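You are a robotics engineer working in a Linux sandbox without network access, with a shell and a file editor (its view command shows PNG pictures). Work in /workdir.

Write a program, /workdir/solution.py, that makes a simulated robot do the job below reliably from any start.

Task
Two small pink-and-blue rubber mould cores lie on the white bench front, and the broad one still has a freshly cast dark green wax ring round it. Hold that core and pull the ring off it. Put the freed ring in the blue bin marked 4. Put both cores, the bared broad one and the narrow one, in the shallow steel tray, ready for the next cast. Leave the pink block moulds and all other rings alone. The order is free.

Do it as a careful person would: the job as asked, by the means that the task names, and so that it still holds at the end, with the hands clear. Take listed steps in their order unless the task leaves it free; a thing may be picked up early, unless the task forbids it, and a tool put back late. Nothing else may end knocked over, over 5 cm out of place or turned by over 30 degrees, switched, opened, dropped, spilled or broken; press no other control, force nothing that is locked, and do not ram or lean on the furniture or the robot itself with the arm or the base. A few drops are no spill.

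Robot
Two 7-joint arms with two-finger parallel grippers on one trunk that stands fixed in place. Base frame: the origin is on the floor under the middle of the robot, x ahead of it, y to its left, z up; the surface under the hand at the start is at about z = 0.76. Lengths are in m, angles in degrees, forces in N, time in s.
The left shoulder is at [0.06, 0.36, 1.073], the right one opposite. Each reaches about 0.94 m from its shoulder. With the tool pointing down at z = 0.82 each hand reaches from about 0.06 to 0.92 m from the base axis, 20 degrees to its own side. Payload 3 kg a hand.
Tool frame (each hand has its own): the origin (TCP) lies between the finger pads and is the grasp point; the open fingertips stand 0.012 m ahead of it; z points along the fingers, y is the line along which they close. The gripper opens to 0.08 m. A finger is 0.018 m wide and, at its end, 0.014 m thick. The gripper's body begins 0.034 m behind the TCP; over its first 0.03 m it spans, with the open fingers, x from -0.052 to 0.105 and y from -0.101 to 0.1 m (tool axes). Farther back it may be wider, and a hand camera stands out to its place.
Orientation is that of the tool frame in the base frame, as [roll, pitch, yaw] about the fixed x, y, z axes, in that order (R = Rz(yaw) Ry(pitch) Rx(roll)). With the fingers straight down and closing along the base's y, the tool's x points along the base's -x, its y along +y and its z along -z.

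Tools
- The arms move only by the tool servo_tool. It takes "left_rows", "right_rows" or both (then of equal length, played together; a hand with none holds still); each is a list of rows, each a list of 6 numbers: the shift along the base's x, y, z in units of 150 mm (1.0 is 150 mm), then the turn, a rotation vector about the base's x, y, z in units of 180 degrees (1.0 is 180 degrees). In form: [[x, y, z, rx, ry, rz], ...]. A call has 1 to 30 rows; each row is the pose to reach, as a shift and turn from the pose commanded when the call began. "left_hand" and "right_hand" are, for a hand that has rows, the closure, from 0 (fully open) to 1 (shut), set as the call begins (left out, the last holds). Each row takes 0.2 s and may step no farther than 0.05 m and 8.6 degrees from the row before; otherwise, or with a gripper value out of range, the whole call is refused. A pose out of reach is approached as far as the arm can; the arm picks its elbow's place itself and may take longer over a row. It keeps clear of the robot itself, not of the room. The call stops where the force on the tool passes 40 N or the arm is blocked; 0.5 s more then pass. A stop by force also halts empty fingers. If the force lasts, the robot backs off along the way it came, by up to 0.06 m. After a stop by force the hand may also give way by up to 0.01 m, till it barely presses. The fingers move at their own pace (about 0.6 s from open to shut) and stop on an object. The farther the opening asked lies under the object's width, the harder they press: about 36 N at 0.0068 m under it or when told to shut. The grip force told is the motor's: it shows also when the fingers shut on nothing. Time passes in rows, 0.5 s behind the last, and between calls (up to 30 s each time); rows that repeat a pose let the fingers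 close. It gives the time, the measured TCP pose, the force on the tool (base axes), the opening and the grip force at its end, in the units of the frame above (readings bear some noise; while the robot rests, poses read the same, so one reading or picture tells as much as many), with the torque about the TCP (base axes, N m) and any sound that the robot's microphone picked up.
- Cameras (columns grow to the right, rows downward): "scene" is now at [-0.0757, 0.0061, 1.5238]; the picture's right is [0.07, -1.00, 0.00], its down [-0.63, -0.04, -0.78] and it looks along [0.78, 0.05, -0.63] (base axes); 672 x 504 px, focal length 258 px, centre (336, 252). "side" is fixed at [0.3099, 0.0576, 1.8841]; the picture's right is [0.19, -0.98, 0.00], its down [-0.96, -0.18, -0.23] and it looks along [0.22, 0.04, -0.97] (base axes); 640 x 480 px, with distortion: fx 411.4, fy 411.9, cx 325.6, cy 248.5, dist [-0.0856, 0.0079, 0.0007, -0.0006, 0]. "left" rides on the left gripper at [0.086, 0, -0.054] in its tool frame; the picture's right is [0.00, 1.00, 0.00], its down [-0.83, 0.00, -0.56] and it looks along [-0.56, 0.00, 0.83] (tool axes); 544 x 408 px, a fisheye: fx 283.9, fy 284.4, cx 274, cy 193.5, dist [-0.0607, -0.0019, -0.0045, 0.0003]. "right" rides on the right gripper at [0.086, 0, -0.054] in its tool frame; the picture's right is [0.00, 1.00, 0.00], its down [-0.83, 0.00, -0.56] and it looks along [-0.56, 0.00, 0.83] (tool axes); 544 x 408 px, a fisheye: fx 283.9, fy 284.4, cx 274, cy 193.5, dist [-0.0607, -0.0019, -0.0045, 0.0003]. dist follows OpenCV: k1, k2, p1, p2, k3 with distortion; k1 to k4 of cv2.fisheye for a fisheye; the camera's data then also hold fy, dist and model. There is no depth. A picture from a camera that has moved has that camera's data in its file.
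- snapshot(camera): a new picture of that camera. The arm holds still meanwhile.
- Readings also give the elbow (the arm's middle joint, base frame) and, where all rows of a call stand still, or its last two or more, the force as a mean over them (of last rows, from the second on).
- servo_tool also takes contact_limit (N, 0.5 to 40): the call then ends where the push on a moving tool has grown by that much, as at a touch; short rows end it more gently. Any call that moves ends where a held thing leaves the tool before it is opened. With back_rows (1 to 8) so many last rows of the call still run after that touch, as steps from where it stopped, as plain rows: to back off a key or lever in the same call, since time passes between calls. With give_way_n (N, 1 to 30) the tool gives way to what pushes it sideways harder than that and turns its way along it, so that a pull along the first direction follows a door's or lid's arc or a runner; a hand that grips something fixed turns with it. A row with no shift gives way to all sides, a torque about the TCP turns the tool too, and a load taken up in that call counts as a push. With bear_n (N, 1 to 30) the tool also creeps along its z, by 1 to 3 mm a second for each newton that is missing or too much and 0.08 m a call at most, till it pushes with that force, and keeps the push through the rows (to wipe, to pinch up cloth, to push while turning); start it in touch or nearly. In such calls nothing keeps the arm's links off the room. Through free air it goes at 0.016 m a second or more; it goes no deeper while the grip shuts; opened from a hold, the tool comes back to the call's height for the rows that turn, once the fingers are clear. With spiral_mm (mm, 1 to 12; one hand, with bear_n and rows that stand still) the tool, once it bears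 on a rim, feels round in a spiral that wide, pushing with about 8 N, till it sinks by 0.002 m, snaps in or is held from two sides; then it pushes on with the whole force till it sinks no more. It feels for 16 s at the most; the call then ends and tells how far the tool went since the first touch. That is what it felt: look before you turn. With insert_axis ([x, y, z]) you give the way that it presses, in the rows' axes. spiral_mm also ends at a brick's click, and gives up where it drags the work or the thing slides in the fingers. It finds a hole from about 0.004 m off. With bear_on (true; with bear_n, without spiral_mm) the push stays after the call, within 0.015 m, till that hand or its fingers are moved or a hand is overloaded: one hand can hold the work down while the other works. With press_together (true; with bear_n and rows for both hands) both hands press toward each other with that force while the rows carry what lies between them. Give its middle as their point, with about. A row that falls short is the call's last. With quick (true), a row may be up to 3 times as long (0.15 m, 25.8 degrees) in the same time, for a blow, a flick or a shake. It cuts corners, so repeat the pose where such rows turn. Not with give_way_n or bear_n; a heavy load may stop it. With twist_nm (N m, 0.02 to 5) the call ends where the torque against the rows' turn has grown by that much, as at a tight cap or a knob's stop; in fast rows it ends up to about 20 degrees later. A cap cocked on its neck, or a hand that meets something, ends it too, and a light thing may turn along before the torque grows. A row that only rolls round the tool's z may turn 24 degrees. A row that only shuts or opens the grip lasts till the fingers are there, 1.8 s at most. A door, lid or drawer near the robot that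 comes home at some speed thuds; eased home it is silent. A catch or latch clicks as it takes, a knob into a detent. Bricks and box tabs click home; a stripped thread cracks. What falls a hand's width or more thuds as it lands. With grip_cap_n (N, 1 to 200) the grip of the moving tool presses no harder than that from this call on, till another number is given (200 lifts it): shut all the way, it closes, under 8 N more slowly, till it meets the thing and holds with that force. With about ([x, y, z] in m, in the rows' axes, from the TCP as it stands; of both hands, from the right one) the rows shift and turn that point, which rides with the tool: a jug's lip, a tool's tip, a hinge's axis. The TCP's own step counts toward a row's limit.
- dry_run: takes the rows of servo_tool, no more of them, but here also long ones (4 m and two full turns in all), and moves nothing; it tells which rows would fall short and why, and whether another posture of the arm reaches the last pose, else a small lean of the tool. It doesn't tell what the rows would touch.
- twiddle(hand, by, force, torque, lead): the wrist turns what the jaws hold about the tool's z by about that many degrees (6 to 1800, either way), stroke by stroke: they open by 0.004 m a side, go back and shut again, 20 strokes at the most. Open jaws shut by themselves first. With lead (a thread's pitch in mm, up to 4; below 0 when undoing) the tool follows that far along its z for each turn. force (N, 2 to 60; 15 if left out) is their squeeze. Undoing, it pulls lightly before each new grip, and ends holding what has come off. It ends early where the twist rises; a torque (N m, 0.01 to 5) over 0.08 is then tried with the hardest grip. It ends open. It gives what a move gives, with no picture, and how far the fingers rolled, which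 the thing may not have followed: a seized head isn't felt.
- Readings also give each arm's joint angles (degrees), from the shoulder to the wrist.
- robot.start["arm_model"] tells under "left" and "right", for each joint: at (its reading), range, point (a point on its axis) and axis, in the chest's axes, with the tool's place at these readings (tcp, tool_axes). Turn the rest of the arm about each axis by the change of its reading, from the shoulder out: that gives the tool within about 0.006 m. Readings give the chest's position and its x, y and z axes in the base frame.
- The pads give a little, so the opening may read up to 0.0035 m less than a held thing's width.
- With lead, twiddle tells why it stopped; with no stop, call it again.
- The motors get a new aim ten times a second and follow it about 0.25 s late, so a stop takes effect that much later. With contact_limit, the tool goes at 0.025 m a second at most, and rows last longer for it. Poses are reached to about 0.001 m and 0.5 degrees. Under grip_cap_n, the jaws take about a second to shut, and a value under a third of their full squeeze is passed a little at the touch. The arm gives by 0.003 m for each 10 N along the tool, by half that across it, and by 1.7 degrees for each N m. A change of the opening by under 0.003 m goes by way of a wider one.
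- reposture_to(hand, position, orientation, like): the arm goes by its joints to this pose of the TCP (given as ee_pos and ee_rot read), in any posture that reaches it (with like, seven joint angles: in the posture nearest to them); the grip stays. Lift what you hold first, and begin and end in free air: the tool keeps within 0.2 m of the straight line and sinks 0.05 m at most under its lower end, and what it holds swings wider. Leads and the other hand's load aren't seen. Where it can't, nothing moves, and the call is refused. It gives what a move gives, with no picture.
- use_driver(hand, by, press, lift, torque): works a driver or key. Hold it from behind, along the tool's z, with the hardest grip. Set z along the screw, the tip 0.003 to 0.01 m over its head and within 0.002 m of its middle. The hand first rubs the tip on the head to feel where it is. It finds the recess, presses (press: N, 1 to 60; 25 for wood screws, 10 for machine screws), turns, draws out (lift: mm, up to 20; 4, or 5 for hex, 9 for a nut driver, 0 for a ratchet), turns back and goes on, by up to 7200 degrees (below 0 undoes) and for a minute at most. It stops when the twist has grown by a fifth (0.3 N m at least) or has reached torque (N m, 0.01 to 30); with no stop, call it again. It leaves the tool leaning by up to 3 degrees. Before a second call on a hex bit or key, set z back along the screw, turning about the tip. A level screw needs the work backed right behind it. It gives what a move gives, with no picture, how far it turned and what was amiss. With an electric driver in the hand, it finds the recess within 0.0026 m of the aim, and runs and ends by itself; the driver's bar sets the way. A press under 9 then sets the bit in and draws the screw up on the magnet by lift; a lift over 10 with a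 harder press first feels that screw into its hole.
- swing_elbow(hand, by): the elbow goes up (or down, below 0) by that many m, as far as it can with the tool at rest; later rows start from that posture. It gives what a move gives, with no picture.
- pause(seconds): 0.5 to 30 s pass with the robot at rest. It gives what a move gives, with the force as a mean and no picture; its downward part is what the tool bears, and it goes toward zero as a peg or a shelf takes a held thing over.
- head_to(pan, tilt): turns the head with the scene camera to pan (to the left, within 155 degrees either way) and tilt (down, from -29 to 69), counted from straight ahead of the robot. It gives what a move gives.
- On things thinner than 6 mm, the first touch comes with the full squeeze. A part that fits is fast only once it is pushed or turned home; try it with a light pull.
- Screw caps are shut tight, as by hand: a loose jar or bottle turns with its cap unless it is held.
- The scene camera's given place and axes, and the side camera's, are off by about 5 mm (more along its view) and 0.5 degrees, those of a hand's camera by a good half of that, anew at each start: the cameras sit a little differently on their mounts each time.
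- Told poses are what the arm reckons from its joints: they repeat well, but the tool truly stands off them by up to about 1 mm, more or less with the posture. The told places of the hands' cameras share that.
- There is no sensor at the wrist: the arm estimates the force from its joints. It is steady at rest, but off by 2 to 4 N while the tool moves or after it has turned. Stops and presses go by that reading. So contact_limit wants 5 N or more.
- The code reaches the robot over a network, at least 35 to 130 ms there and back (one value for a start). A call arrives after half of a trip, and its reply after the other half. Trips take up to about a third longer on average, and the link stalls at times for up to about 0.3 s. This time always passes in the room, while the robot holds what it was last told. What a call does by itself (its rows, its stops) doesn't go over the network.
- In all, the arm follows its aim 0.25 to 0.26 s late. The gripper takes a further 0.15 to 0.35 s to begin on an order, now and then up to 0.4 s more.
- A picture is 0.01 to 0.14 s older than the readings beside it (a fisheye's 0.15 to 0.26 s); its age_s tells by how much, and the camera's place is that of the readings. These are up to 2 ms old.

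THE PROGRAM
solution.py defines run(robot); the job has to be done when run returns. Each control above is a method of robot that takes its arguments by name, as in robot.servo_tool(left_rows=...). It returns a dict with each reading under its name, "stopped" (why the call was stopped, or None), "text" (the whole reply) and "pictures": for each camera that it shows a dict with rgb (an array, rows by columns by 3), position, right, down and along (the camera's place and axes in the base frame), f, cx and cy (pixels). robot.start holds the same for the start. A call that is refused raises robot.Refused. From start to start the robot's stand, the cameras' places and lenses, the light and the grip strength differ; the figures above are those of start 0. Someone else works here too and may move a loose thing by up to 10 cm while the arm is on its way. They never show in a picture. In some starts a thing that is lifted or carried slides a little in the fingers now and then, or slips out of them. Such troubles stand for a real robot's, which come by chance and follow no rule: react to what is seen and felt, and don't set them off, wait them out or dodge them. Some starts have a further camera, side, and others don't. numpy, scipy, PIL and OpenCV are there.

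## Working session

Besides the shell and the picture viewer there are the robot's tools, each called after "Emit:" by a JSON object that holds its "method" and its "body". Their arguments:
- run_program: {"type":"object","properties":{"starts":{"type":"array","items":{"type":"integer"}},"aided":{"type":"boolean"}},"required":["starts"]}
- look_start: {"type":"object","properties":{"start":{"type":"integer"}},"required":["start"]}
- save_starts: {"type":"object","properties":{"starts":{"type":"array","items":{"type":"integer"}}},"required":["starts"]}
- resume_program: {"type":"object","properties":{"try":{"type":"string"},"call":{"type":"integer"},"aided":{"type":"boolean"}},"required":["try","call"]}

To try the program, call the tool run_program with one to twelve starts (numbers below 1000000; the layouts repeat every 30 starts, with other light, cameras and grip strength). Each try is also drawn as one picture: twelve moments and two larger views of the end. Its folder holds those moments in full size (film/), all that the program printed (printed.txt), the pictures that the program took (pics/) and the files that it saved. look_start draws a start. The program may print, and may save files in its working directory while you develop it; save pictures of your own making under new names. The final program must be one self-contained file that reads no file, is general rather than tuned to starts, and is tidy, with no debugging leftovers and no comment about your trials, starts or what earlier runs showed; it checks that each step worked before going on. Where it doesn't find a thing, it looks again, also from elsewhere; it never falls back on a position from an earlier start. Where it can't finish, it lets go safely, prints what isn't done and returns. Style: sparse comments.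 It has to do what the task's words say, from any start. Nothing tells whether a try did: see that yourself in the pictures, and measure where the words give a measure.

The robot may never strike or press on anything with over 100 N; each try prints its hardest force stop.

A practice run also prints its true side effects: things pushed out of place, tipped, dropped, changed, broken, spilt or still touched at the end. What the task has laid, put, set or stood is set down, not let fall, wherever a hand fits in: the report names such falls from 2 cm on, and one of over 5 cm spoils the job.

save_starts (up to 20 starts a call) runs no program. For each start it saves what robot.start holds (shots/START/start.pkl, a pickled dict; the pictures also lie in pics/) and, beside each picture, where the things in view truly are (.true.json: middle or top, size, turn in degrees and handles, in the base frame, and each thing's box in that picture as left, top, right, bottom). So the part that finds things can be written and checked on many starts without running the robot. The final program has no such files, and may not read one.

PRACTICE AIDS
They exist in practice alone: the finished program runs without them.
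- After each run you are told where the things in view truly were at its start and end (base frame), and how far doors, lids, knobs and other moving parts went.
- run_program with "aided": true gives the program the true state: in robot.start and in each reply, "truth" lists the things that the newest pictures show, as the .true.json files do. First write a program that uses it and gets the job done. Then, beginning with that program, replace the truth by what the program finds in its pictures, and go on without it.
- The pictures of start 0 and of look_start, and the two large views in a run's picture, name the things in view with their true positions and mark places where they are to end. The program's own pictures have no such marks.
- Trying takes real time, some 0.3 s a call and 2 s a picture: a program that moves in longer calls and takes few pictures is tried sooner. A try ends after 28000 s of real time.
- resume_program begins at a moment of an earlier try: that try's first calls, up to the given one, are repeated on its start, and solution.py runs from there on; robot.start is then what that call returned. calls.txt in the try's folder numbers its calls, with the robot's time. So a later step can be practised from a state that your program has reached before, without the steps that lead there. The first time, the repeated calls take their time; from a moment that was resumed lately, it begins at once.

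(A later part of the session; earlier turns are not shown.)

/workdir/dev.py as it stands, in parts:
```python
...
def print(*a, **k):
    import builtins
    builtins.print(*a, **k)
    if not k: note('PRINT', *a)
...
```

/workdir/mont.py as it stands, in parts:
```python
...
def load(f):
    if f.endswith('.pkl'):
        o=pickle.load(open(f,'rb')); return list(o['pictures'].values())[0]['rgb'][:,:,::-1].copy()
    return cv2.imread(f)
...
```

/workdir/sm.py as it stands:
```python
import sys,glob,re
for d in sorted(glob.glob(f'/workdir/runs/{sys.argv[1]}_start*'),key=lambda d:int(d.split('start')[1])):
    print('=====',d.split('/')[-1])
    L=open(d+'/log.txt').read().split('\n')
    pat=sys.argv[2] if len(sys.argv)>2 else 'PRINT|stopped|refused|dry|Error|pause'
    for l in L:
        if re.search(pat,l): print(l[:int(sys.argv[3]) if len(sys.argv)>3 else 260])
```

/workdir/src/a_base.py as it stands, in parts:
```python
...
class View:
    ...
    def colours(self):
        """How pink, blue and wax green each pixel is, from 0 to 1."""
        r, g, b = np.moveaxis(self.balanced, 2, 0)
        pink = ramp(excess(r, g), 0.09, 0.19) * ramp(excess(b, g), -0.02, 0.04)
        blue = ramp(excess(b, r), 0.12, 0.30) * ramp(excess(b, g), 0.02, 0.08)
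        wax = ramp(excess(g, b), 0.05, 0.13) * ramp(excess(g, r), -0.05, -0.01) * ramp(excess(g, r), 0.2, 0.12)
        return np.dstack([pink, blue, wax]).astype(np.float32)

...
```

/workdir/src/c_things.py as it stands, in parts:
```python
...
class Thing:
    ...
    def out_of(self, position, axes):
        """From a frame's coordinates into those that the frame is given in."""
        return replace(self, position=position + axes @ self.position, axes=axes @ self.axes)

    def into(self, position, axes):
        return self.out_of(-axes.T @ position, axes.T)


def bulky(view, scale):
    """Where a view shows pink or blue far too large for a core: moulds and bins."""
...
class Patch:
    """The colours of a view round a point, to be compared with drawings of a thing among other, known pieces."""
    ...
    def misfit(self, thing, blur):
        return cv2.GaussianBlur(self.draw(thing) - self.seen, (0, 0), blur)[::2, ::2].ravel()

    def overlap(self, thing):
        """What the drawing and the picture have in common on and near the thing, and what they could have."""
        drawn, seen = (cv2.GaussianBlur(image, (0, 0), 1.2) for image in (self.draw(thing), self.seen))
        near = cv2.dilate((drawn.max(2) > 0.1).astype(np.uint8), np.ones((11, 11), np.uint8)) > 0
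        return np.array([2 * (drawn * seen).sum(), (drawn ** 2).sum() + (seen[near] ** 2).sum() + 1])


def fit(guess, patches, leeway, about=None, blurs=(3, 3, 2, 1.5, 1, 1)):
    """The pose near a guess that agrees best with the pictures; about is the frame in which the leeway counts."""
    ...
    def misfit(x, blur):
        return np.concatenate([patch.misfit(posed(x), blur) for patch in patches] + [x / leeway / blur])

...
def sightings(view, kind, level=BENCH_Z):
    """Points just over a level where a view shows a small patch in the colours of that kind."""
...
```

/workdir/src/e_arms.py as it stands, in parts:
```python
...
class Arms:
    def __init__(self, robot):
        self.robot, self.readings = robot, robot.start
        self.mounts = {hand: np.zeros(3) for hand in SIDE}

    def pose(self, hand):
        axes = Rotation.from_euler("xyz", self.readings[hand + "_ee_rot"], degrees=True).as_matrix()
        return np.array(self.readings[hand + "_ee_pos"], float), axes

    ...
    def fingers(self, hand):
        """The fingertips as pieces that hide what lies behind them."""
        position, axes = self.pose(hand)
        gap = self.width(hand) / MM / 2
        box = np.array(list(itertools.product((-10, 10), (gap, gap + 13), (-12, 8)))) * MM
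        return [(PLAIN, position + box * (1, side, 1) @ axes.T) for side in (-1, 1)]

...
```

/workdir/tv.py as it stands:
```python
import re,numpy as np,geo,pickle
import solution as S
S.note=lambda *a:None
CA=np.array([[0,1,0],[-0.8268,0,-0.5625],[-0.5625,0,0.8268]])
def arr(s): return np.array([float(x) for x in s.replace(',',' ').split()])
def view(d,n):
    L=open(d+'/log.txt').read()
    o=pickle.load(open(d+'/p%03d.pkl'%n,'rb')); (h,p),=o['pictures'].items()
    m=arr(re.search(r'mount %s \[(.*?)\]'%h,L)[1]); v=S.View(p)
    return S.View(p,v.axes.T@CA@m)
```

```bash
cd /workdir && cat > t1.py <<'E'
from tv import *
v=view('runs/013_start26',61)
np.set_printoptions(linewidth=200,suppress=True)
for r in range(134,150,2): print(r, v.smooth[r,238:245:2].round().tolist(), v.colours[r,238:245:2,1].round(2))
print((v.smooth/v.balanced)[100,100])
print(list(S.sightings(v,'broad',0.763)))
scale = (v.origin[2] - 0.763) / v.focal[0] * 1.15
b=S.bulky(v,scale); print(scale, b[120,240], (v.colours[100:150,225:255,0]>0.3).sum(), 800*(0.001/scale)**2)
E
python3 t1.py; for d in runs/013_start*; do echo == $d; grep -A22 -E "STEP ring bin_ring" $d/log.txt | grep -E "held|bin place" | cut -c1-200;  grep -E "held left ring" $d/log.txt | head -1 | cut -c80-200; grep -B14 "new wax" $d/log.txt | grep -E "T fresh|servo l 1 " | cut -c1-100 | tail -5; done
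```

```text
134 [[255.0, 225.0, 198.0], [255.0, 224.0, 197.0], [255.0, 223.0, 196.0], [255.0, 223.0, 196.0]] [0. 0. 0. 0.]
136 [[252.0, 231.0, 207.0], [252.0, 230.0, 207.0], [252.0, 229.0, 206.0], [252.0, 228.0, 206.0]] [0. 0. 0. 0.]
138 [[220.0, 224.0, 236.0], [218.0, 223.0, 237.0], [216.0, 222.0, 237.0], [213.0, 221.0, 236.0]] [0. 0. 0. 0.]
140 [[171.0, 214.0, 249.0], [169.0, 213.0, 249.0], [164.0, 212.0, 249.0], [160.0, 210.0, 249.0]] [0.66 0.69 0.76 0.82]
142 [[166.0, 217.0, 252.0], [163.0, 218.0, 254.0], [159.0, 216.0, 254.0], [156.0, 213.0, 252.0]] [0.76 0.83 0.89 0.91]
144 [[183.0, 225.0, 250.0], [166.0, 220.0, 253.0], [162.0, 218.0, 254.0], [172.0, 218.0, 248.0]] [0.5  0.78 0.84 0.63]
146 [[213.0, 240.0, 252.0], [173.0, 221.0, 249.0], [166.0, 218.0, 250.0], [199.0, 231.0, 250.0]] [0.07 0.63 0.73 0.22]
148 [[242.0, 252.0, 254.0], [209.0, 237.0, 249.0], [198.0, 230.0, 246.0], [224.0, 241.0, 250.0]] [0.   0.08 0.18 0.  ]
[1.0653287  0.9974597  0.94017464]
[array([0.44751259, 0.01004052, 0.769     ])]
0.0007716482732865444 [0. 0. 0.] 437 1343.541883281756
== runs/013_start23
held left ring m=0.91 [ 0.7123 -0.0289  0.9313] ypr=[80. -0. 91.] bot=0.9179 | in hand ring m=0.91 [0.021  0.0008 0.0387] ypr=[ 91.  -0. -59.] bot=0.0034 [0.91]
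   bin place 35 -28 8.0 [-0.075   0.024   0.0586] [-0.0068 -0.0182  0.0493] [-0.     -0.0292 -0.    ]
   bin place 35 12 7.7 [-0.075  -0.024   0.0612] [-0.0045  0.008   0.0522] [0.     0.0388 0.    ]
   bin place 35 28 4.7 [-0.075  -0.024   0.0592] [-0.0068  0.0181  0.0493] [0.     0.0292 0.    ]
   bin place 45 12 5.0 [-0.075  -0.024   0.0594] [-0.0135  0.0066  0.0508] [0.     0.0388 0.    ]
   bin place 45 28 4.6 [-0.075 -0.024  0.058] [-0.0154  0.0149  0.0485] [0.     0.0292 0.    ]
   bin place 55 12 6.3 [-0.08   -0.024   0.0569] [-0.0221  0.0049  0.0479] [0.     0.0388 0.    ]
   bin place 55 28 8.4 [-0.075  -0.024   0.0556] [-0.0235  0.0112  0.0461] [0.     0.0292 0.    ]
in hand ring m=0.92 [ 0.0208 -0.0004  0.0375] ypr=[ 90.  -0. -59.] bot=0.0022 [0.92]
      T freshly cast wax ring [0.807, -0.079, 0.898] -170.0 111 [0.87, 0.926]
      T freshly cast wax ring [0.807, -0.079, 0.891] -170.0 111 [0.863, 0.919]
  #123 servo l 1 t 160.0 [0.8011, -0.0694, 0.9157] [-152, 38, -153] F [0.5, 0.7, -1.1] w 0.0134 0.01
      T freshly cast wax ring [0.81, -0.076, 0.89] -170.0 116 [0.864, 0.917]
      T freshly cast wax ring [0.809, -0.056, 0.868] -177.0 177 [0.861, 0.875]
== runs/013_start24
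held left ring m=0.92 [0.6608 0.0188 0.9341] ypr=[79.  0. 92.] bot=0.9208 | in hand ring m=0.92 [ 0.0221 -0.0005  0.0367] ypr=[ 91.  -1. -58.] bot=0.0017 [0.92]
   bin place 35 -28 9.0 [-0.075  0.024  0.058] [-0.0059 -0.0183  0.0494] [-0.     -0.0292 -0.    ]
   bin place 35 12 7.9 [-0.07   -0.024   0.0659] [-0.0036  0.0083  0.0522] [0.     0.0388 0.    ]
   bin place 35 28 7.9 [-0.075  -0.012   0.0576] [-0.006   0.0185  0.0493] [0.     0.0292 0.    ]
   bin place 45 12 4.8 [-0.075  -0.024   0.0585] [-0.0127  0.0069  0.051 ] [0.     0.0388 0.    ]
   bin place 45 28 4.6 [-0.075  -0.024   0.0567] [-0.0146  0.0154  0.0486] [0.     0.0292 0.    ]
   bin place 55 12 6.7 [-0.08   -0.024   0.0563] [-0.0213  0.0053  0.0482] [0.     0.0388 0.    ]
   bin place 55 28 8.3 [-0.075  -0.018   0.0547] [-0.0228  0.0117  0.0464] [0.     0.0292 0.    ]
hand ring m=0.99 [0.0229 0.0004 0.036 ] ypr=[ 90.   0. -57.] bot=0.0014 [0.99]
      T freshly cast wax ring [0.757, -0.029, 0.899] -167.0 111 [0.871, 0.928]
      T freshly cast wax ring [0.757, -0.029, 0.891] -166.0 111 [0.863, 0.92]
  #117 servo l 1 t 161.9 [0.751, -0.0208, 0.9164] [-152, 38, -153] F [0.2, 0.2, 2.4] w 0.0137 0.0174
      T freshly cast wax ring [0.762, -0.026, 0.89] -165.0 116 [0.864, 0.917]
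      T freshly cast wax ring [0.76, -0.01, 0.868] -171.0 177 [0.861, 0.875]
== runs/013_start25
held left ring m=0.88 [ 0.6618 -0.0311  0.9326] ypr=[80.  0. 92.] bot=0.9193 | in hand ring m=0.88 [ 0.0217 -0.0004  0.0373] ypr=[ 90.  -0. -58.] bot=0.0023 [0.88]
   bin place 35 -28 8.1 [-0.075   0.024   0.0583] [-0.006  -0.0183  0.0494] [-0.     -0.0292 -0.    ]
   bin place 35 12 7.9 [-0.07   -0.024   0.0662] [-0.0037  0.0082  0.0522] [0.     0.0388 0.    ]
   bin place 35 28 6.4 [-0.075 -0.012  0.058] [-0.0061  0.0184  0.0493] [0.     0.0292 0.    ]
   bin place 45 12 4.8 [-0.075  -0.024   0.0587] [-0.0128  0.0068  0.051 ] [0.     0.0388 0.    ]
   bin place 45 28 4.6 [-0.075 -0.024  0.057] [-0.0147  0.0153  0.0486] [0.     0.0292 0.    ]
   bin place 55 12 6.1 [-0.08   -0.024   0.0564] [-0.0214  0.0052  0.0482] [0.     0.0388 0.    ]
   bin place 55 28 8.5 [-0.075  -0.024   0.0549] [-0.0229  0.0116  0.0464] [0.     0.0292 0.    ]
in hand ring m=0.90 [0.0217 0.0003 0.037 ] ypr=[ 90.   0. -59.] bot=0.0018 [0.9]
      T freshly cast wax ring [0.756, -0.081, 0.899] -167.0 111 [0.87, 0.928]
      T freshly cast wax ring [0.757, -0.081, 0.891] -167.0 111 [0.863, 0.92]
  #117 servo l 1 t 157.8 [0.7516, -0.0708, 0.9161] [-152, 38, -153] F [-1.6, 1.2, 0.1] w 0.0134 0.01
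      T freshly cast wax ring [0.761, -0.078, 0.89] -167.0 115 [0.864, 0.917]
      T freshly cast wax ring [0.76, -0.058, 0.868] -172.0 177 [0.861, 0.875]
== runs/013_start26
held left ring m=0.87 [0.6678 0.0192 0.9363] ypr=[80.  1. 83.] bot=0.9230 | in hand ring m=0.87 [ 0.0141 -0.0007  0.0385] ypr=[ 90.  -2. -67.] bot=0.0008 [0.87]
   bin place 35 12 7.0 [-0.08   -0.024   0.0566] [-0.012   0.0083  0.0509] [0.     0.0388 0.    ]
   bin place 35 28 7.5 [-0.075  -0.024   0.0609] [-0.0142  0.0168  0.0482] [0.     0.0292 0.    ]
   bin place 45 12 6.1 [-0.08   -0.024   0.0543] [-0.0207  0.0067  0.0483] [0.     0.0388 0.    ]
hand ring m=0.85 [0.0205 0.0005 0.0385] ypr=[ 89.  -0. -61.] bot=0.0028 [0.85]
      T freshly cast wax ring [0.753, -0.022, 0.901] -180.0 100 [0.871, 0.93]
      T freshly cast wax ring [0.753, -0.022, 0.893] -180.0 99 [0.864, 0.923]
  #117 servo l 1 t 154.7 [0.7468, -0.0182, 0.9142] [-167, 44, -173] F [0.7, 2.7, 0.4] w 0.0133 0.017
      T freshly cast wax ring [0.753, -0.025, 0.891] 134.0 92 [0.863, 0.92]
      T freshly cast wax ring [0.744, -0.012, 0.888] 124.0 92 [0.861, 0.916]
== runs/013_start27
held left ring m=0.91 [ 0.6624 -0.0304  0.9369] ypr=[79. -0. 89.] bot=0.9235 | in hand ring m=0.91 [ 0.0179 -0.0007  0.035 ] ypr=[ 91.  -1. -61.] bot=-0.0010 [0.91]
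   bin place 35 28 7.7 [-0.075  -0.024   0.0601] [-0.0086  0.0174  0.0493] [0.     0.0292 0.    ]
   bin place 45 12 4.9 [-0.075  -0.024   0.0542] [-0.0153  0.0062  0.0504] [0.     0.0388 0.    ]
   bin place 45 28 6.9 [-0.075  -0.018   0.0528] [-0.0171  0.0141  0.0481] [0.     0.0292 0.    ]
in hand ring m=0.93 [ 0.0229 -0.      0.0362] ypr=[ 91.   0. -57.] bot=0.0016 [0.93]
      T freshly cast wax ring [0.754, -0.073, 0.899] 180.0 99 [0.869, 0.928]
      T freshly cast wax ring [0.754, -0.073, 0.892] 180.0 99 [0.862, 0.921]
  #123 servo l 1 t 162.2 [0.7506, -0.0695, 0.9127] [-167, 44, -173] F [0.3, 2.0, -2.4] w 0.0138 0.01
      T freshly cast wax ring [0.761, -0.075, 0.891] 177.0 95 [0.864, 0.918]
      T freshly cast wax ring [0.755, -0.044, 0.868] -169.0 177 [0.861, 0.875]
== runs/013_start28
held left ring m=0.94 [ 0.661  -0.0301  0.9305] ypr=[80. -0. 92.] bot=0.9172 | in hand ring m=0.94 [ 0.0217 -0.0006  0.0384] ypr=[ 90.   0. -58.] bot=0.0033 [0.94]
   bin place 35 -28 7.6 [-0.075   0.024   0.0592] [-0.0062 -0.0186  0.0492] [-0.     -0.0292 -0.    ]
   bin place 35 12 7.9 [-0.07  -0.024  0.067] [-0.0037  0.0079  0.0523] [0.     0.0388 0.    ]
   bin place 35 28 5.2 [-0.075  -0.018   0.0588] [-0.006   0.0181  0.0494] [0.     0.0292 0.    ]
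   bin place 45 12 4.8 [-0.075  -0.024   0.0594] [-0.0128  0.0065  0.051 ] [0.     0.0388 0.    ]
   bin place 45 28 4.6 [-0.075  -0.024   0.0577] [-0.0147  0.015   0.0487] [0.     0.0292 0.    ]
   bin place 55 12 5.8 [-0.08  -0.024  0.057] [-0.0214  0.0049  0.0482] [0.     0.0388 0.    ]
   bin place 55 28 7.6 [-0.075  -0.024   0.0554] [-0.0228  0.0113  0.0465] [0.     0.0292 0.    ]
in hand ring m=0.97 [ 0.0211 -0.001   0.0395] ypr=[ 90.   0. -60.] bot=0.0039 [0.97]
      T freshly cast wax ring [0.756, -0.08, 0.899] -169.0 111 [0.87, 0.927]
      T freshly cast wax ring [0.755, -0.079, 0.891] -168.0 111 [0.863, 0.919]
  #123 servo l 1 t 158.0 [0.7504, -0.0692, 0.9156] [-152, 38, -153] F [0.4, -0.8, -1.4] w 0.0129 0.0
      T freshly cast wax ring [0.759, -0.077, 0.89] -172.0 115 [0.864, 0.917]
      T freshly cast wax ring [0.758, -0.055, 0.868] -177.0 177 [0.861, 0.875]
== runs/013_start29
held left ring m=0.91 [ 0.6668 -0.033   0.9332] ypr=[82. -0. 86.] bot=0.9199 | in hand ring m=0.91 [ 0.0169 -0.0005  0.0404] ypr=[ 89.   1. -64.] bot=0.0036 [0.91]
   bin place 35 12 4.9 [-0.075  -0.024   0.0599] [-0.009   0.0067  0.0518] [0.     0.0388 0.    ]
   bin place 35 28 5.0 [-0.075 -0.012  0.058] [-0.011   0.016   0.0493] [0.     0.0292 0.    ]
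   bin place 45 12 4.8 [-0.08   -0.024   0.0575] [-0.0178  0.0052  0.0496] [0.     0.0388 0.    ]
   bin place 45 28 6.1 [-0.075  -0.024   0.0559] [-0.0194  0.0126  0.0477] [0.     0.0292 0.    ]
   bin place 55 12 8.7 [-0.08   -0.024   0.0544] [-0.0261  0.0035  0.046 ] [0.     0.0388 0.    ]
in hand ring m=0.92 [ 0.021  -0.0006  0.0381] ypr=[ 90.   1. -59.] bot=0.0028 [0.92]
      T freshly cast wax ring [0.754, -0.075, 0.901] 179.0 99 [0.873, 0.929]
      T freshly cast wax ring [0.753, -0.075, 0.893] 179.0 99 [0.865, 0.921]
  #123 servo l 1 t 161.0 [0.7463, -0.0707, 0.9173] [-167, 44, -173] F [0.6, 0.6, 0.2] w 0.0132 0.017
      T freshly cast wax ring [0.756, -0.077, 0.891] 180.0 95 [0.864, 0.918]
      T freshly cast wax ring [0.757, -0.046, 0.868] 179.0 177 [0.861, 0.875]
== runs/013_start481516
held left ring m=0.93 [ 0.6605 -0.0827  0.9383] ypr=[79.  1. 89.] bot=0.9249 | in hand ring m=0.93 [ 0.0193 -0.0012  0.0338] ypr=[ 90.  -1. -61.] bot=-0.0020 [0.93]
   bin place 45 12 4.8 [-0.075  -0.024   0.0544] [-0.0147  0.0071  0.0504] [0.     0.0388 0.    ]
   bin place 45 28 6.9 [-0.075  -0.018   0.0527] [-0.0167  0.0151  0.048 ] [0.     0.0292 0.    ]
in hand ring m=0.98 [0.0219 0.0004 0.0357] ypr=[ 90.  -0. -58.] bot=0.0007 [0.98]
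      T freshly cast wax ring [0.754, -0.126, 0.899] 180.0 99 [0.869, 0.928]
      T freshly cast wax ring [0.754, -0.125, 0.892] 180.0 99 [0.862, 0.921]
  #117 servo l 1 t 153.4 [0.7504, -0.1207, 0.9147] [-167, 44, -173] F [-0.3, -0.9, 0.0] w 0.0132 0.0
      T freshly cast wax ring [0.753, -0.128, 0.891] 156.0 92 [0.863, 0.92]
      T freshly cast wax ring [0.744, -0.118, 0.888] 133.0 90 [0.861, 0.916]
== runs/013_start734201
held left ring m=0.95 [ 0.662  -0.0813  0.9362] ypr=[80.  1. 91.] bot=0.9228 | in hand ring m=0.95 [ 0.0203 -0.0007  0.0352] ypr=[ 90.  -1. -59.] bot=-0.0002 [0.95]
   bin place 45 12 4.8 [-0.075  -0.024   0.0562] [-0.0137  0.007   0.0507] [0.     0.0388 0.    ]
   bin place 45 28 4.6 [-0.075  -0.018   0.0545] [-0.0157  0.0152  0.0483] [0.     0.0292 0.    ]
   bin place 55 12 7.8 [-0.075 -0.024  0.054] [-0.0223  0.0054  0.0478] [0.     0.0388 0.    ]
in hand ring m=0.98 [0.0234 0.0007 0.036 ] ypr=[ 90.  -0. -57.] bot=0.0015 [0.98]
      T freshly cast wax ring [0.757, -0.124, 0.899] -168.0 112 [0.871, 0.927]
      T freshly cast wax ring [0.758, -0.123, 0.891] -168.0 112 [0.863, 0.919]
  #117 servo l 1 t 158.9 [0.7538, -0.1136, 0.9148] [-152, 38, -153] F [-0.2, -0.6, 1.9] w 0.0135 0.0
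      T freshly cast wax ring [0.762, -0.12, 0.89] -168.0 116 [0.864, 0.917]
      T freshly cast wax ring [0.76, -0.1, 0.868] -175.0 177 [0.861, 0.875]
== runs/013_start90210
held left ring m=0.87 [0.6185 0.0204 0.9347] ypr=[82. -2. 82.] bot=0.9214 | in hand ring m=0.87 [0.0136 0.0002 0.0399] ypr=[ 89.   3. -68.] bot=0.0021 [0.87]
   bin place 25 28 8.3 [-0.075  -0.024   0.0633] [-0.0052  0.0165  0.0501] [0.     0.0292 0.    ]
   bin place 35 12 5.3 [-0.08   -0.024   0.0576] [-0.0123  0.0046  0.0514] [0.     0.0388 0.    ]
   bin place 35 28 7.7 [-0.075  -0.024   0.0622] [-0.0139  0.0133  0.0494] [0.     0.0292 0.    ]
   bin place 45 12 5.9 [-0.08   -0.024   0.0551] [-0.0209  0.003   0.0486] [0.     0.0388 0.    ]
   bin place 45 28 9.0 [-0.075  -0.018   0.0539] [-0.0221  0.0096  0.0472] [0.     0.0292 0.    ]
hand ring m=0.87 [ 0.0218 -0.0006  0.0383] ypr=[ 90.   1. -60.] bot=0.0029 [0.87]
      T freshly cast wax ring [0.702, -0.02, 0.907] 177.0 99 [0.878, 0.935]
      T freshly cast wax ring [0.702, -0.02, 0.899] 177.0 99 [0.87, 0.927]
  #117 servo l 1 t 150.7 [0.6958, -0.0178, 0.9173] [-169, 34, -176] F [0.0, 0.6, 0.8] w 0.0128 0.017
      T freshly cast wax ring [0.697, -0.022, 0.891] 177.0 94 [0.864, 0.918]
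      T freshly cast wax ring [0.699, 0.008, 0.868] 177.0 177 [0.861, 0.875]/workdir/t1.py:5: RuntimeWarning: invalid value encountered in divide
  print((v.smooth/v.balanced)[100,100])
```

```bash
cd /workdir && cat src/d_places.py
```

```text
# ---------------------------------------------------------------- the tray and the bin

TRAY_HALF = np.array([53.0, 78.0]) * MM
TRAY_RIM, TRAY_FLOOR = 16 * MM, 3 * MM
BIN_LABEL = np.array([91.0, -1.0, 81.0]) * MM
BIN_INSIDE = np.array([88.0, 57.0]) * MM
BIN_FLOOR = 4 * MM
LABEL_AREA = 46 * MM * 19.5 * MM
DIGITS = {
    0: [[(2, -16), (-6, -10), (-9, 6), (-2, 15), (6, 8), (9, -8), (2, -16)]],
    1: [[(2.5, -15), (-2.5, 15)]],
    2: [[(-5, -12), (3, -15), (8, -8), (3, 1), (-9, 12), (8, 12)]],
    3: [[(-5, -13), (4, -16), (8, -9), (-1, -2), (7, 5), (1, 15), (-9, 12)]],
    4: [[(1.5, -17), (-7, -5), (-8.5, 1), (-4, 4), (7, 3)], [(9, -7), (7, 4), (4, 15)]],
    5: [[(9, -16), (-2, -15), (-4, -6), (5, 1), (6, 9), (-3, 16), (-11, 12)]],
    6: [[(6, -16), (-5, -6), (-9, 8), (-2, 15), (7, 8), (3, -1), (-7, 3)]],
    7: [[(-7, -15), (9, -15), (-4, 15)]],
    8: [[(2, -16), (-5, -10), (6, 7), (-2, 15), (-9, 8), (8, -10), (2, -16)]],
    9: [[(3.6, 0.6), (-3, 2.4), (-9, -1), (-5, -13), (4, -17), (7.4, -11), (0, 15)]],
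}


@dataclass
class Vessel:
    """The tray or a bin: the middle of its foot and its axes. A bin's x runs from its open front to its back."""
    foot: np.ndarray
    axes: np.ndarray
    score: float

    def at(self, local):
        return self.foot + np.asarray(local) @ self.axes.T

    def local(self, points):
        return (points - self.foot) @ self.axes

    def margin(self, points, half):
        """How far the outermost of the points lies inside the walls."""
        return float((half - np.abs(self.local(points)[..., :2])).min())


def edge_strength(view, starts, ends, blur=1.0):
    """How clearly each straight edge shows in a view, from 0 to 1; edges out of the picture give 0."""
    t = np.linspace(0.08, 0.92, 14)[:, None]
    points = starts[..., None, :] * (1 - t) + ends[..., None, :] * t
    along = np.gradient(view.project(points), axis=-2)
    along /= np.linalg.norm(along, axis=-1, keepdims=True) + 1e-9
    slope = view.sample(view.slopes(blur), points)
    across = np.abs(slope[..., 0] * along[..., 1] - slope[..., 1] * along[..., 0])
    clear = np.maximum(across - np.abs((slope * along).sum(-1)), 0)
    return (clear / (clear + 0.04)).mean(-1)


def placed(points, poses):
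    """Points moved by each of the level poses (x, y, z, yaw)."""
    poses = np.atleast_2d(poses)
    turns = Rotation.from_euler("z", poses[:, 3:], degrees=True).as_matrix()
    return poses[:, None, :3] + np.einsum("nij,kj->nki", turns, points)


def find_tray(view, around, radius):
    """The steel tray: a colourless rectangle of its size with all four rims showing."""
    corners = np.array([[-1, -1, 0], [1, -1, 0], [1, 1, 0], [-1, 1, 0]]) * np.append(TRAY_HALF, 0)

    def score(poses, blur):
        sides = np.max([edge_strength(view, c, np.roll(c, -1, 1), blur)
                        for c in (placed(corners + np.sign(corners) * grow * MM, poses) for grow in (-2, 0, 2))], 0)
        return np.prod(sides, 1) ** 0.25

    steps = np.arange(-radius, radius, 6 * MM)
    spots = np.array([(around[0] + x, around[1] + y, BENCH_Z + TRAY_RIM) for x in steps for y in steps])
    picture = view.balanced
    plain = ((np.ptp(picture, axis=2) < 0.16 * picture.max(2)) & (picture.max(2) > 45)).astype(np.float32)
    inner = np.array([(x, y, 0) for x in (-0.03, 0, 0.03) for y in (-0.03, 0, 0.03)])
    spots = spots[view.sample(plain, spots[:, None] + inner).mean(1) > 0.85]
    if not len(spots):
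        return None
    rough = []
    for yaw in range(-90, 90, 5):
        poses = np.column_stack([spots, np.full(len(spots), yaw)])
        outline = placed(corners, poses)
        scores = np.prod(edge_strength(view, outline, np.roll(outline, -1, 1), 2.5), 1)
        rough.append((scores.max(), poses[scores.argmax()]))
    rough.sort(key=lambda r: -r[0])
    pose, cost = min((polish(lambda p: -score([p[0], p[1], start[2], p[2]], 1.0)[0], start[[0, 1, 3]],
                             [3 * MM, 3 * MM, 2], 120) for _, start in rough[:6]), key=lambda r: r[1])
    note('tray', pose, -cost)  # dev
    return Vessel(at_height(pose, BENCH_Z), turn(Z, wrap(pose[2], 180)), -cost)


def find_labels(view):
    """Pale rectangles stuck on blue, each as (rough place, upright picture of its face)."""
    r, _, b = np.moveaxis(view.balanced, 2, 0)
    blueness = cv2.GaussianBlur(excess(b, r), (0, 0), 0.7)
    taken = []
    for level in (0.12, 0.06, 0.2):
        holes = ndimage.binary_fill_holes(blueness > level) & (blueness <= level)
        for pixels in blobs(ndimage.binary_opening(ndimage.binary_fill_holes(holes), np.ones((3, 3))), 120):
            if len(pixels) > 6000 or any(np.linalg.norm(pixels.mean(0) - p) < 8 for p in taken):
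                continue
            ray = view.rays(pixels.mean(0))
            middle, facing = view.origin + ray, unit(at_height(ray, 0))
            right = np.cross(facing, Z)
            spread = view.on_plane(pixels, middle @ facing, facing) - middle
            u = spread @ right
            shear = np.polyfit(u, spread[:, 2], 1)[0]
            v = spread[:, 2] - shear * u
            width, height = u.std() * 12 ** 0.5, v.std() * 12 ** 0.5
            filled = np.mean((np.abs(u) < 0.53 * width) & (np.abs(v) < 0.55 * height))
            if 1.4 * height < width < 3 * height and filled > 0.93:
                taken.append(pixels.mean(0))
                u, v = np.meshgrid(np.linspace(-0.5, 0.5, 92) * width, np.linspace(0.5, -0.5, 42) * height)
                face = middle + u[..., None] * right + (v + shear * u)[..., None] * Z
                place = view.origin + ray * np.sqrt(LABEL_AREA / (width * height))
                yield place, view.sample(view.rgb[..., :2].mean(2), face)


def read_digit(face):
    """The single digit that a label's face matches best, and the match from 0 to 1."""
    ink = np.ascontiguousarray(-face[4:-4, 16:-16], np.float32)
    best = (0.0, None)
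    for digit, wide, tall in itertools.product(DIGITS, (0.9, 1.1), (0.92, 1.05)):
        sheet = np.zeros((44, 72), np.uint8)
        strokes = [((np.array(s) * (wide, tall) + (36, 22)) * 16).astype(np.int32) for s in DIGITS[digit]]
        cv2.polylines(sheet, strokes, False, 255, 2, cv2.LINE_AA, 4)
        for blur in (1.5, 2.5, 4.0):
            drawn = cv2.GaussianBlur(sheet.astype(np.float32), (0, 0), blur)
            match = float(cv2.matchTemplate(drawn, ink, cv2.TM_CCOEFF_NORMED).max())
            if match > best[0]:
                best = (match, digit)
    return best[1], best[0]


def labels_with(digit, view):
    """Rough places of the labels that bear a digit, the best match first."""
    read = [(*read_digit(face), place) for place, face in find_labels(view)]
    return [place for d, match, place in sorted(read, key=lambda r: -r[1]) if d == digit and match > 0.85]


def bin_edges():
    edges = [((94, -58, 103), (94, 58, 103)), ((-94, -58, 32), (-94, 58, 32)), ((-97, -64, 0), (-97, 64, 0)),
             ((91, -55, 4), (91, 55, 4))]
    for side in (-1, 1):
        for y in (59.5 * side, 67.5 * side):
            edges += [((-94, y, 32), (-39, y, 101)), ((-39, y, 102), (93, y, 103))]
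        edges += [((91, -24, 81 + 10 * side), (91, 22, 81 + 10 * side)),
                  ((91, 23 * side - 1, 71), (91, 23 * side - 1, 91)),
                  ((-96, 67 * side, 0), (-94, 67 * side, 32)), ((0, 59 * side, 4), (91, 59 * side, 4))]
    return np.array(edges, float).swapaxes(0, 1) * MM


def bin_score(views, poses, blur=1.0):
    """How clearly the edges of a bin show, for level poses of its label."""
    starts, ends = bin_edges() - BIN_LABEL
    return np.mean([edge_strength(v, placed(starts, poses), placed(ends, poses), blur) for v in views], (0, 2))


def refit_bin(views, rough):
    start = np.append(rough.at(BIN_LABEL), heading(rough.axes[:, 0]))
    for blur in (2.0, 1.0):
        start, cost = polish(lambda pose: -bin_score(views, pose, blur)[0], start, [2 * MM, MM, MM, 0.7], 120)
    axes = turn(Z, start[3])
    return Vessel(start[:3] - axes @ BIN_LABEL, axes, -cost)


def fit_bin(views, label):
    """The open-fronted bin that has this label, as placed by the last view, inside its back wall."""
    sight = unit(label - views[-1].origin)
    poses = np.array([(*(label + sight * d * MM), yaw) for d in range(-72, 40, 4) for yaw in range(-45, 46)])
    rough = [Vessel(pose[:3] - turn(Z, pose[3]) @ BIN_LABEL, turn(Z, pose[3]), 0.0)
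             for pose in poses[np.argsort(-bin_score(views, poses, 2.5))[:4]]]
    return max((refit_bin(views, guess) for guess in rough), key=lambda found: found.score)


def bin_contents(view, found):
    """The points of a bin's floor that a view shows covered with wax."""
    x, y = np.meshgrid(np.arange(-86, 60, 2), np.arange(-54, 55, 2))
    floor = np.column_stack([x.ravel(), y.ravel(), np.full(x.size, 8)]) * MM
    r, _, b = view.sample(view.balanced, found.at(floor)).T
    return floor[(excess(r, b) > -0.2) & (b < 0.68 * np.percentile(b, 70))]


def bin_walls():
    """Points on the upper edges of a bin and of its neighbours, and on the shelf before them."""
    profile = np.vstack([np.linspace((-97, 33), (-40, 104), 16), np.linspace((-40, 104), (40, 104), 8)])
    sides = [(x, side * y, z) for x, z in profile for side in (-1, 1) for y in (58, 70, 90)]
    fronts = [(x, y, z) for y in range(-160, 161, 10) for x, z in ((-97, 34), (-89, 34), (-110, 0), (-125, 0), (-140, 0))]
    return np.array(sides + fronts) * MM
```

```bash
cd /workdir && python3 sm.py 013 'STEP|glance|inspect' 120 | head -70; sed -n 1,45p runs/013_start27/log.txt | cut -c1-150
```

```text
===== 013_start23
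STEP narrow fetch narrow
glance broad m=0.90 [ 0.4979 -0.0424  0.7655] ypr=[15.  4. -1.] bot=0.7593
inspect 2 [ 0.4969 -0.0417  0.7677] cast m=0.95 [ 0.4991 -0.0413  0.7674] ypr=[ 21. -15.  -3.] bot=0.7579
glance narrow m=0.88 [ 0.559  -0.1282  0.7661] ypr=[-30.   1.  89.] bot=0.7590
inspect 2 [ 0.5574 -0.1247  0.7665] narrow m=1.00 [ 0.5613 -0.124   0.7661] ypr=[11. -2.  1.] bot=0.7600
STEP narrow tray_core right
STEP cast fetch cast
glance cast m=0.88 [ 0.4995 -0.0416  0.7653] ypr=[ 21. -16.  -1.] bot=0.7557
inspect 2 [ 0.4959 -0.0421  0.7679] cast m=0.96 [ 0.4979 -0.0416  0.7683] ypr=[ 22. -17.  -2.] bot=0.7584
STEP cast pull_ring right
STEP ring bin_ring left
STEP broad tray_core right
===== 013_start24
STEP narrow fetch narrow
glance cast m=0.92 [0.4505 0.0087 0.7655] ypr=[ 23. -16.   0.] bot=0.7560
glance narrow m=0.98 [ 0.5118 -0.0749  0.7674] ypr=[ 8.  0. -0.] bot=0.7617
inspect 2 [ 0.5079 -0.0759  0.7661] narrow m=0.99 [ 0.5118 -0.0752  0.7658] ypr=[11. -2.  0.] bot=0.7598
STEP narrow tray_core right
STEP cast fetch cast
glance cast m=0.92 [0.4506 0.0086 0.7652] ypr=[ 22. -15.  -0.] bot=0.7558
inspect 2 [0.4463 0.0068 0.7677] cast m=0.96 [0.4482 0.0073 0.7683] ypr=[ 22. -18.  -3.] bot=0.7582
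STEP cast pull_ring right
STEP ring bin_ring left
STEP broad tray_core right
===== 013_start25
STEP narrow fetch narrow
glance cast m=0.91 [ 0.4499 -0.0425  0.7653] ypr=[ 22. -16.  -0.] bot=0.7557
glance narrow m=0.99 [ 0.5104 -0.1248  0.7672] ypr=[ 9.  1. -0.] bot=0.7615
inspect 2 [ 0.5081 -0.126   0.7661] narrow m=1.00 [ 0.5119 -0.1254  0.766 ] ypr=[11. -3.  1.] bot=0.7598
STEP narrow tray_core right
STEP cast fetch cast
glance cast m=0.91 [ 0.4501 -0.0427  0.7654] ypr=[ 22. -17.   0.] bot=0.7557
inspect 2 [ 0.4467 -0.0433  0.7679] cast m=0.97 [ 0.4485 -0.0429  0.7684] ypr=[ 22. -18.  -3.] bot=0.7582
STEP cast pull_ring right
STEP ring bin_ring left
STEP broad tray_core right
===== 013_start26
STEP narrow fetch narrow
glance cast m=0.92 [0.4504 0.0093 0.7653] ypr=[ 22. -16.   0.] bot=0.7557
glance narrow m=0.95 [ 0.5102 -0.0745  0.7675] ypr=[ 9.  1. -0.] bot=0.7618
inspect 2 [ 0.5082 -0.0752  0.7649] narrow m=0.99 [ 0.512  -0.0745  0.7647] ypr=[11. -4.  2.] bot=0.7582
STEP narrow tray_core right
STEP cast fetch cast
glance cast m=0.91 [0.4504 0.0088 0.7656] ypr=[ 22. -16.  -0.] bot=0.7561
inspect 2 [0.4465 0.0076 0.7674] cast m=0.96 [0.4483 0.008  0.768 ] ypr=[ 22. -18.  -1.] bot=0.7580
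STEP cast pull_ring right
STEP ring bin_ring left
STEP broad tray_core right
STEP narrow fetch narrow
glance narrow m=0.91 [0.4334 0.1962 0.7658] ypr=[-1. -0. 90.] bot=0.7588
inspect 2 [0.4275 0.1958 0.7698] narrow m=0.98 [0.4313 0.1957 0.7688] ypr=[-0. -4. 88.] bot=0.7609
STEP narrow tray_core right
===== 013_start27
STEP narrow fetch narrow
glance cast m=0.90 [ 0.4495 -0.042   0.7655] ypr=[ 21. -16.  -1.] bot=0.7560
inspect 2 [ 0.4462 -0.0427  0.7686] cast m=0.96 [ 0.4481 -0.0422  0.769 ] ypr=[ 22. -18.  -2.] bot=0.7590
glance narrow m=0.85 [ 0.5097 -0.1243  0.7659] ypr=[ 7.  1. -0.] bot=0.7603
inspect 2 [ 0.5077 -0.1256  0.766 ] narrow m=0.97 [ 0.5116 -0.1249  0.7656] ypr=[11. -6.  2.] bot=0.7588
STEP narrow tray_core right
STEP cast fetch cast
glance cast m=0.91 [ 0.4502 -0.042   0.7651] ypr=[ 22. -17.  -0.] bot=0.7554
inspect 2 [ 0.4463 -0.0428  0.7683] cast m=0.96 [ 0.4481 -0.0424  0.769 ] ypr=[ 22. -18.  -0.] bot=0.7590
STEP cast pull_ring right
STEP ring bin_ring left
STEP broad tray_core right
===== 013_start28
STEP narrow fetch narrow
glance cast m=0.89 [ 0.4494 -0.0416  0.7653] ypr=[ 22. -16.   0.] bot=0.7557
inspect 2 [ 0.4461 -0.0424  0.7678] cast m=0.96 [ 0.4479 -0.0419  0.7682] ypr=[ 22. -17.  -1.] bot=0.7583
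      T broad mould core [0.448, -0.042, 0.769] 22.0 74 [0.759, 0.779]
      T freshly cast wax ring [0.452, -0.026, 0.772] 22.0 74 [0.759, 0.784]
      T narrow mould core [0.512, -0.124, 0.766] -79.0 0 [0.76, 0.772]
  #1 servo r 11 t 2.8 [0.3297, -0.4792, 1.0998] [180, 0, 180] F [1.1, 1.1, -0.1] w 0.08 0.08 q [-7, -51, -14, 156, -11, 74, -13] 
  #2 servo l 11 t 5.6 [0.4198, 0.1901, 0.9101] [180, -10, -180] F [0.9, 0.7, -0.2] w 0.08 0.08 q [12, -5, 13, 150, 7, 44, 19] 
  #4 snap left
  #5 servo l 5 t 8.4 [0.4197, 0.0398, 0.9097] [-180, -10, 180] F [-0.3, 0.1, 1.0] w 0.08 0.08 q [20, 7, 20, 135, 6, 46, 35] 
  #7 snap left
mount left [ 0.0016  0.0013 -0.0038] [ 0.0016  0.0013 -0.0038] [ 0.0017  0.0013 -0.0039]
  #8 servo l 15 t 14.5 [0.3298, 0.4794, 1.0998] [180, 0, -180] F [-1.1, -2.4, 0.4] w 0.08 0.08 q [-7, -50, -14, 156, -11, 74, -13] 
  #9 servo r 10 t 17.1 [0.4196, -0.1899, 0.9093] [-180, -10, 180] F [1.3, 1.4, -0.3] w 0.08 0.08 q [14, -5, 11, 150, 7, 44, 19] 
  #11 snap right
  #12 servo r 5 t 20.0 [0.4205, -0.04, 0.9104] [180, -10, -180] F [0.9, 1.4, 0.5] w 0.08 0.08 q [22, 7, 18, 135, 6, 46, 36] 
  #14 snap right
mount right [ 0.0017 -0.0001  0.0004] [ 0.0017 -0.      0.0004] [ 0.0017 -0.0001  0.0004]
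tray [ 0.4378  0.1683 -0.0151] 0.8171
  #15 servo r 6 t 25.1 [0.4999, -0.0199, 1.0602] [180, 25, 180] F [2.4, 0.9, -0.6] w 0.08 0.08 q [21, -6, 19, 133, -24, 36, 58] 
  #17 snap right
  #18 servo r 6 t 28.5 [0.6663, 0.0117, 1.0496] [-180, 25, 174] F [3.1, -0.9, -0.1] w 0.08 0.08 q [20, 22, 15, 99, -31, 44, 60] 
  #20 snap right
bin [ 0.8302 -0.0595  0.8595] -9.9549 0.6481
  #21 servo r 4 t 32.3 [0.6563, -0.0887, 1.0501] [-180, 25, 174] F [3.3, 1.0, 1.0] w 0.08 0.08 q [13, 11, 14, 114, -27, 36, 51] 
  #23 snap right
bin [ 0.83   -0.059   0.8597] -10.0105 0.6187
  #24 servo r 4 t 36.7 [0.7643, -0.0886, 1.0598] [180, 20, 170] F [0.7, -0.2, 0.9] w 0.08 0.08 q [13, 30, 13, 84, -22, 52, 44] 
  #26 snap right
bin [ 0.8287 -0.0589  0.8607] -9.9593 0.5991 0.601
STEP narrow fetch narrow
  #27 servo r 11 t 41.0 [0.43, -0.05, 0.8847] [-180, 0, 180] F [1.2, 1.3, -0.7] w 0.08 0.08 q [16, 8, 24, 141, -7, 32, 45] 
  #29 snap right
glance cast m=0.90 [ 0.4495 -0.042   0.7655] ypr=[ 21. -16.  -1.] bot=0.7560
  #30 servo r 3 t 44.1 [0.4706, -0.0028, 0.8488] [180, 0, -180] F [1.6, 0.8, -0.5] w 0.08 0.08 q [19, 22, 21, 128, -14, 32, 51] 
  #32 snap right
  #33 servo r 4 t 46.8 [0.4715, -0.0824, 0.8506] [180, 0, 180] F [0.8, 2.6, 0.8] w 0.08 0.08 q [13, 15, 20, 138, -11, 28, 42] 
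  #35 snap right
inspect 2 [ 0.4462 -0.0427  0.7686] cast m=0.96 [ 0.4481 -0.0422  0.769 ] ypr=[ 22. -18.  -2.] bot=0.7590
glance narrow m=0.85 [ 0.5097 -0.1243  0.7659] ypr=[ 7.  1. -0.] bot=0.7603
  #36 servo r 3 t 51.2 [0.5283, -0.0842, 0.8496] [-180, 0, -180] F [-0.3, 1.3, 0.9] w 0.08 0.08 q [12, 21, 18, 128, -12, 32, 39] 
  #38 snap right
  #39 servo r 3 t 53.8 [0.5289, -0.1634, 0.8507] [180, 0, -180] F [1.5, 2.4, 0.2] w 0.08 0.08 q [5, 16, 17, 136, -10, 29, 30] 
  #41 snap right
inspect 2 [ 0.5077 -0.1256  0.766 ] narrow m=0.97 [ 0.5116 -0.1249  0.7656] ypr=[11. -6.  2.] bot=0.7588
grasps [(0.0, 'right'), (1.1, 'left'), (1.3, 'right'), (1.3, 'right')] 0.0109
  #43 servo r 3 t 58.7 [0.5068, -0.1262, 0.8476] [-180, 0, -169] F [1.5, 2.0, -1.8] w 0.08 0.0327 q [7, 17, 20, 136, -12, 29, 25] 
  #45 snap right
```

```bash
cd /workdir && cat > t2.py <<'E'
from tv import *
import glob,sys
from scipy.spatial.transform import Rotation as R
from dataclasses import replace
np.set_printoptions(linewidth=200,suppress=True)
class Rb: 
    def __init__(s,r): s.start=r
for d in sorted(glob.glob('runs/013_start*')):
    prev={}; last=None
    for l in open(d+'/log.txt'):
        m=re.match(r'\s+#(\d+) snap',l)
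        if m: last=int(m[1]); lasth=l.split()[-1]
        m=re.match(r'held (\w+) (\w+) .*in hand \w+ m=\S+ \[(.*?)\] ypr=\[(.*?)\]',l)
        if l.startswith('STEP'): step=l.split()[2]
        if m:
            h,k=m[1],m[2]; t=S.Thing(k,arr(m[3]),R.from_euler('ZYX',arr(m[4]),degrees=True).as_matrix())
            if step in('bin_ring','tray_core') and h in prev:
                o=pickle.load(open(d+'/p%03d.pkl'%last,'rb')); A=S.Arms(Rb(o['readings'])); v=view(d,last)
                p,a=A.pose(h); known=replace(prev[h],kind=k).out_of(p,a)
                pt=[S.Patch(v,known.position,among=A.fingers('left')+A.fingers('right'))]
                def sc(t): 
                    c,q=pt[0].overlap(t); return '%.2f %5.1f %s'%(c/q,(pt[0].misfit(t,1.2)**2).sum(), ((t.into(p,a).position-prev[h].position)*1000).round(1))
                print(d[9:],k,'|',sc(known),'|',sc(S.fit(known,pt,S.PINCHED/6,(p,a))),'|',sc(S.fit(known,pt,S.PINCHED,(p,a))),'|',sc(t.out_of(p,a)))
            prev[h]=t
E
python3 t2.py | sort -k2,2
```

```text
start23 broad | 0.95 153.3 [0. 0. 0.] | 0.98 146.2 [-0.4  0.1 -0.5] | 0.99 142.0 [-2.   0.5 -0.1] | 0.99 142.0 [-2.1  0.5  0. ]
start24 broad | 0.97 170.6 [ 0. -0. -0.] | 0.98 168.3 [ 0.1 -0.   0.4] | 0.98 167.1 [-1.  -0.1  1.2] | 0.98 167.5 [-0.6 -0.1  1. ]
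start25 broad | 0.98 149.8 [-0. -0. -0.] | 0.98 149.1 [ 0.  -0.1  0.2] | 0.98 147.9 [-1.2 -0.3  0.9] | 0.98 148.1 [-0.9 -0.3  0.8]
start26 broad | 0.95 137.1 [ 0. -0. -0.] | 0.99 124.5 [ 0.5 -0.   0.9] | 0.99 122.6 [ 0.6 -0.1  1.2] | 0.99 122.7 [ 0.6 -0.1  1.3]
start27 broad | 0.97 143.9 [0. 0. 0.] | 0.98 140.5 [ 0.1 -0.   0.4] | 0.99 136.4 [-1.3 -0.2  1.7] | 0.99 136.6 [-1.1 -0.2  1.6]
start28 broad | 0.99 138.4 [ 0. -0.  0.] | 0.99 138.1 [0.  0.  0.1] | 0.99 136.4 [-1.9  0.1  1.3] | 0.99 136.9 [-1.3  0.2  1. ]
start29 broad | 0.98 163.6 [ 0.  0. -0.] | 0.98 162.6 [-0.2  0.  -0.2] | 0.99 161.2 [-1.9 -0.1  0.6] | 0.99 161.6 [-1.5 -0.   0.4]
start481516 broad | 0.91 155.1 [ 0. -0.  0.] | 0.96 140.3 [ 0.4 -0.   0.9] | 0.98 136.8 [ 0.5 -0.2  1.6] | 0.97 136.9 [ 0.5 -0.2  1.6]
start734201 broad | 0.98 130.7 [ 0. -0. -0.] | 0.98 129.8 [0.1 0.  0.2] | 0.98 128.5 [-1.   0.2  1.1] | 0.98 128.9 [-0.8  0.2  1. ]
start90210 broad | 0.98 165.4 [0. 0. 0.] | 0.99 160.9 [-0.4  0.1 -0.4] | 0.99 159.3 [-1.9  0.3  0.2] | 0.99 159.3 [-1.7  0.3  0.1]
start23 narrow | 0.86 157.5 [-0. -0.  0.] | 0.86 157.4 [-0.1  0.   0. ] | 0.87 156.8 [-0.4  0.3  0.3] | 0.87 156.9 [-0.4  0.4  0.2]
start24 narrow | 0.85 181.6 [-0.  0. -0.] | 0.85 181.3 [-0.1 -0.  -0.1] | 0.85 181.7 [ 2.2 -0.5 -1.5] | 0.86 180.9 [-0.3 -0.4 -0.2]
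start25 narrow | 0.86 159.6 [-0.  0. -0.] | 0.84 158.7 [-0.2 -0.  -0.1] | 0.73 159.6 [ 1.6 -0.1 -8. ] | 0.72 160.6 [ 2.6 -0.1 -8.5]
start26 narrow | 0.86 130.9 [ 0.  0. -0.] | 0.86 130.6 [-0.  -0.  -0.1] | 0.87 128.8 [-1.1 -0.4  0.2] | 0.87 128.8 [-1.6 -0.4  0.6]
start26 narrow | 0.88 214.2 [-0. -0. -0.] | 0.88 213.9 [ 0.  -0.1  0. ] | 0.73 212.1 [ 2.1 -0.3 -7.6] | 0.85 172.7 [ 17.7   0.3 -22. ]
start27 narrow | 0.85 137.6 [ 0. -0.  0.] | 0.85 136.8 [-0.2 -0.  -0.1] | 0.83 138.3 [ 2.4 -0.3 -2.8] | 0.85 136.2 [ 0.  -0.5 -0.7]
start28 narrow | 0.86 165.8 [0. 0. 0.] | 0.86 164.2 [-0.2 -0.  -0.2] | 0.86 163.8 [-0.7 -0.2 -0.3] | 0.86 164.3 [-0.8 -0.1 -0.1]
start29 narrow | 0.86 177.0 [-0. -0. -0.] | 0.85 176.4 [-0.1  0.  -0.1] | 0.86 176.4 [-0.9  0.   0.2] | 0.85 176.5 [-0.2 -0.  -0.4]
start481516 narrow | 0.86 138.3 [-0. -0.  0.] | 0.85 136.9 [-0.3 -0.1 -0.3] | 0.85 135.8 [-1.  -0.5 -0. ] | 0.85 135.8 [-0.9 -0.6 -0.1]
start734201 narrow | 0.87 168.2 [-0. -0. -0.] | 0.87 167.1 [-0.2 -0.  -0.2] | 0.87 165.9 [-1.5 -0.2  0.4] | 0.88 166.2 [-1.3 -0.2  0.2]
start90210 narrow | 0.88 221.0 [-0.  0.  0.] | 0.86 220.1 [-0.2  0.  -0.2] | 0.86 219.7 [-0.8 -0.1 -0.2] | 0.90 221.4 [ 2.3  0.3 -1.9]
start23 ring | 0.81  98.6 [-0.  0.  0.] | 0.88  89.9 [ 0.3  0.8 -0. ] | 0.90  86.3 [0.7 1.  0.4] | 0.90  86.7 [0.2 1.2 1.2]
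start24 ring | 0.85 102.3 [ 0.  0. -0.] | 0.90  93.6 [-0.2 -0.8  0.1] | 0.92  91.1 [-0.6 -0.9  0.3] | 0.91  91.2 [-0.8 -0.9  0.7]
start25 ring | 0.85  85.3 [ 0. -0. -0.] | 0.87  81.6 [ 0.1 -0.5  0. ] | 0.88  79.5 [ 0.2 -0.7  0.1] | 0.88  79.8 [ 0.  -0.7  0.3]
start26 ring | 0.67 133.2 [-0.  0.  0.] | 0.75 120.8 [-0.9 -1.   0.2] | 0.86 103.0 [-7.2 -1.2  0.9] | 0.86 103.4 [-6.4 -1.2 -0. ]
start27 ring | 0.77 109.1 [-0.  0.  0.] | 0.81 102.9 [-1.  -0.5  0.1] | 0.91  86.0 [-5.2 -0.7 -1.2] | 0.90  87.1 [-5.  -0.7 -1.2]
start28 ring | 0.93  69.5 [-0. -0.  0.] | 0.94  68.0 [-0.1  0.4 -0. ] | 0.94  67.3 [ 1.2  0.4 -1.8] | 0.94  67.6 [ 0.6  0.4 -1.1]
start29 ring | 0.87  89.2 [ 0. -0.  0.] | 0.89  86.4 [-1.   0.1  0.2] | 0.91  83.2 [-3.2  0.2  0.9] | 0.91  83.1 [-4.1  0.1  2.3]
start481516 ring | 0.73 116.6 [0. 0. 0.] | 0.85  97.4 [-0.9 -1.2  0.1] | 0.93  84.7 [-3.1 -1.6 -1.1] | 0.93  84.4 [-2.6 -1.6 -1.9]
start734201 ring | 0.77 111.3 [0. 0. 0.] | 0.89  94.7 [-0.9 -1.1  0.1] | 0.95  84.9 [-3.5 -1.4 -0.3] | 0.95  85.4 [-3.1 -1.4 -0.8]
start90210 ring | 0.70 118.0 [-0. -0. -0.] | 0.74 112.8 [-1.   0.6  0.3] | 0.87  94.2 [-7.9  0.8  1.5] | 0.87  94.0 [-8.2  0.8  1.6]
```

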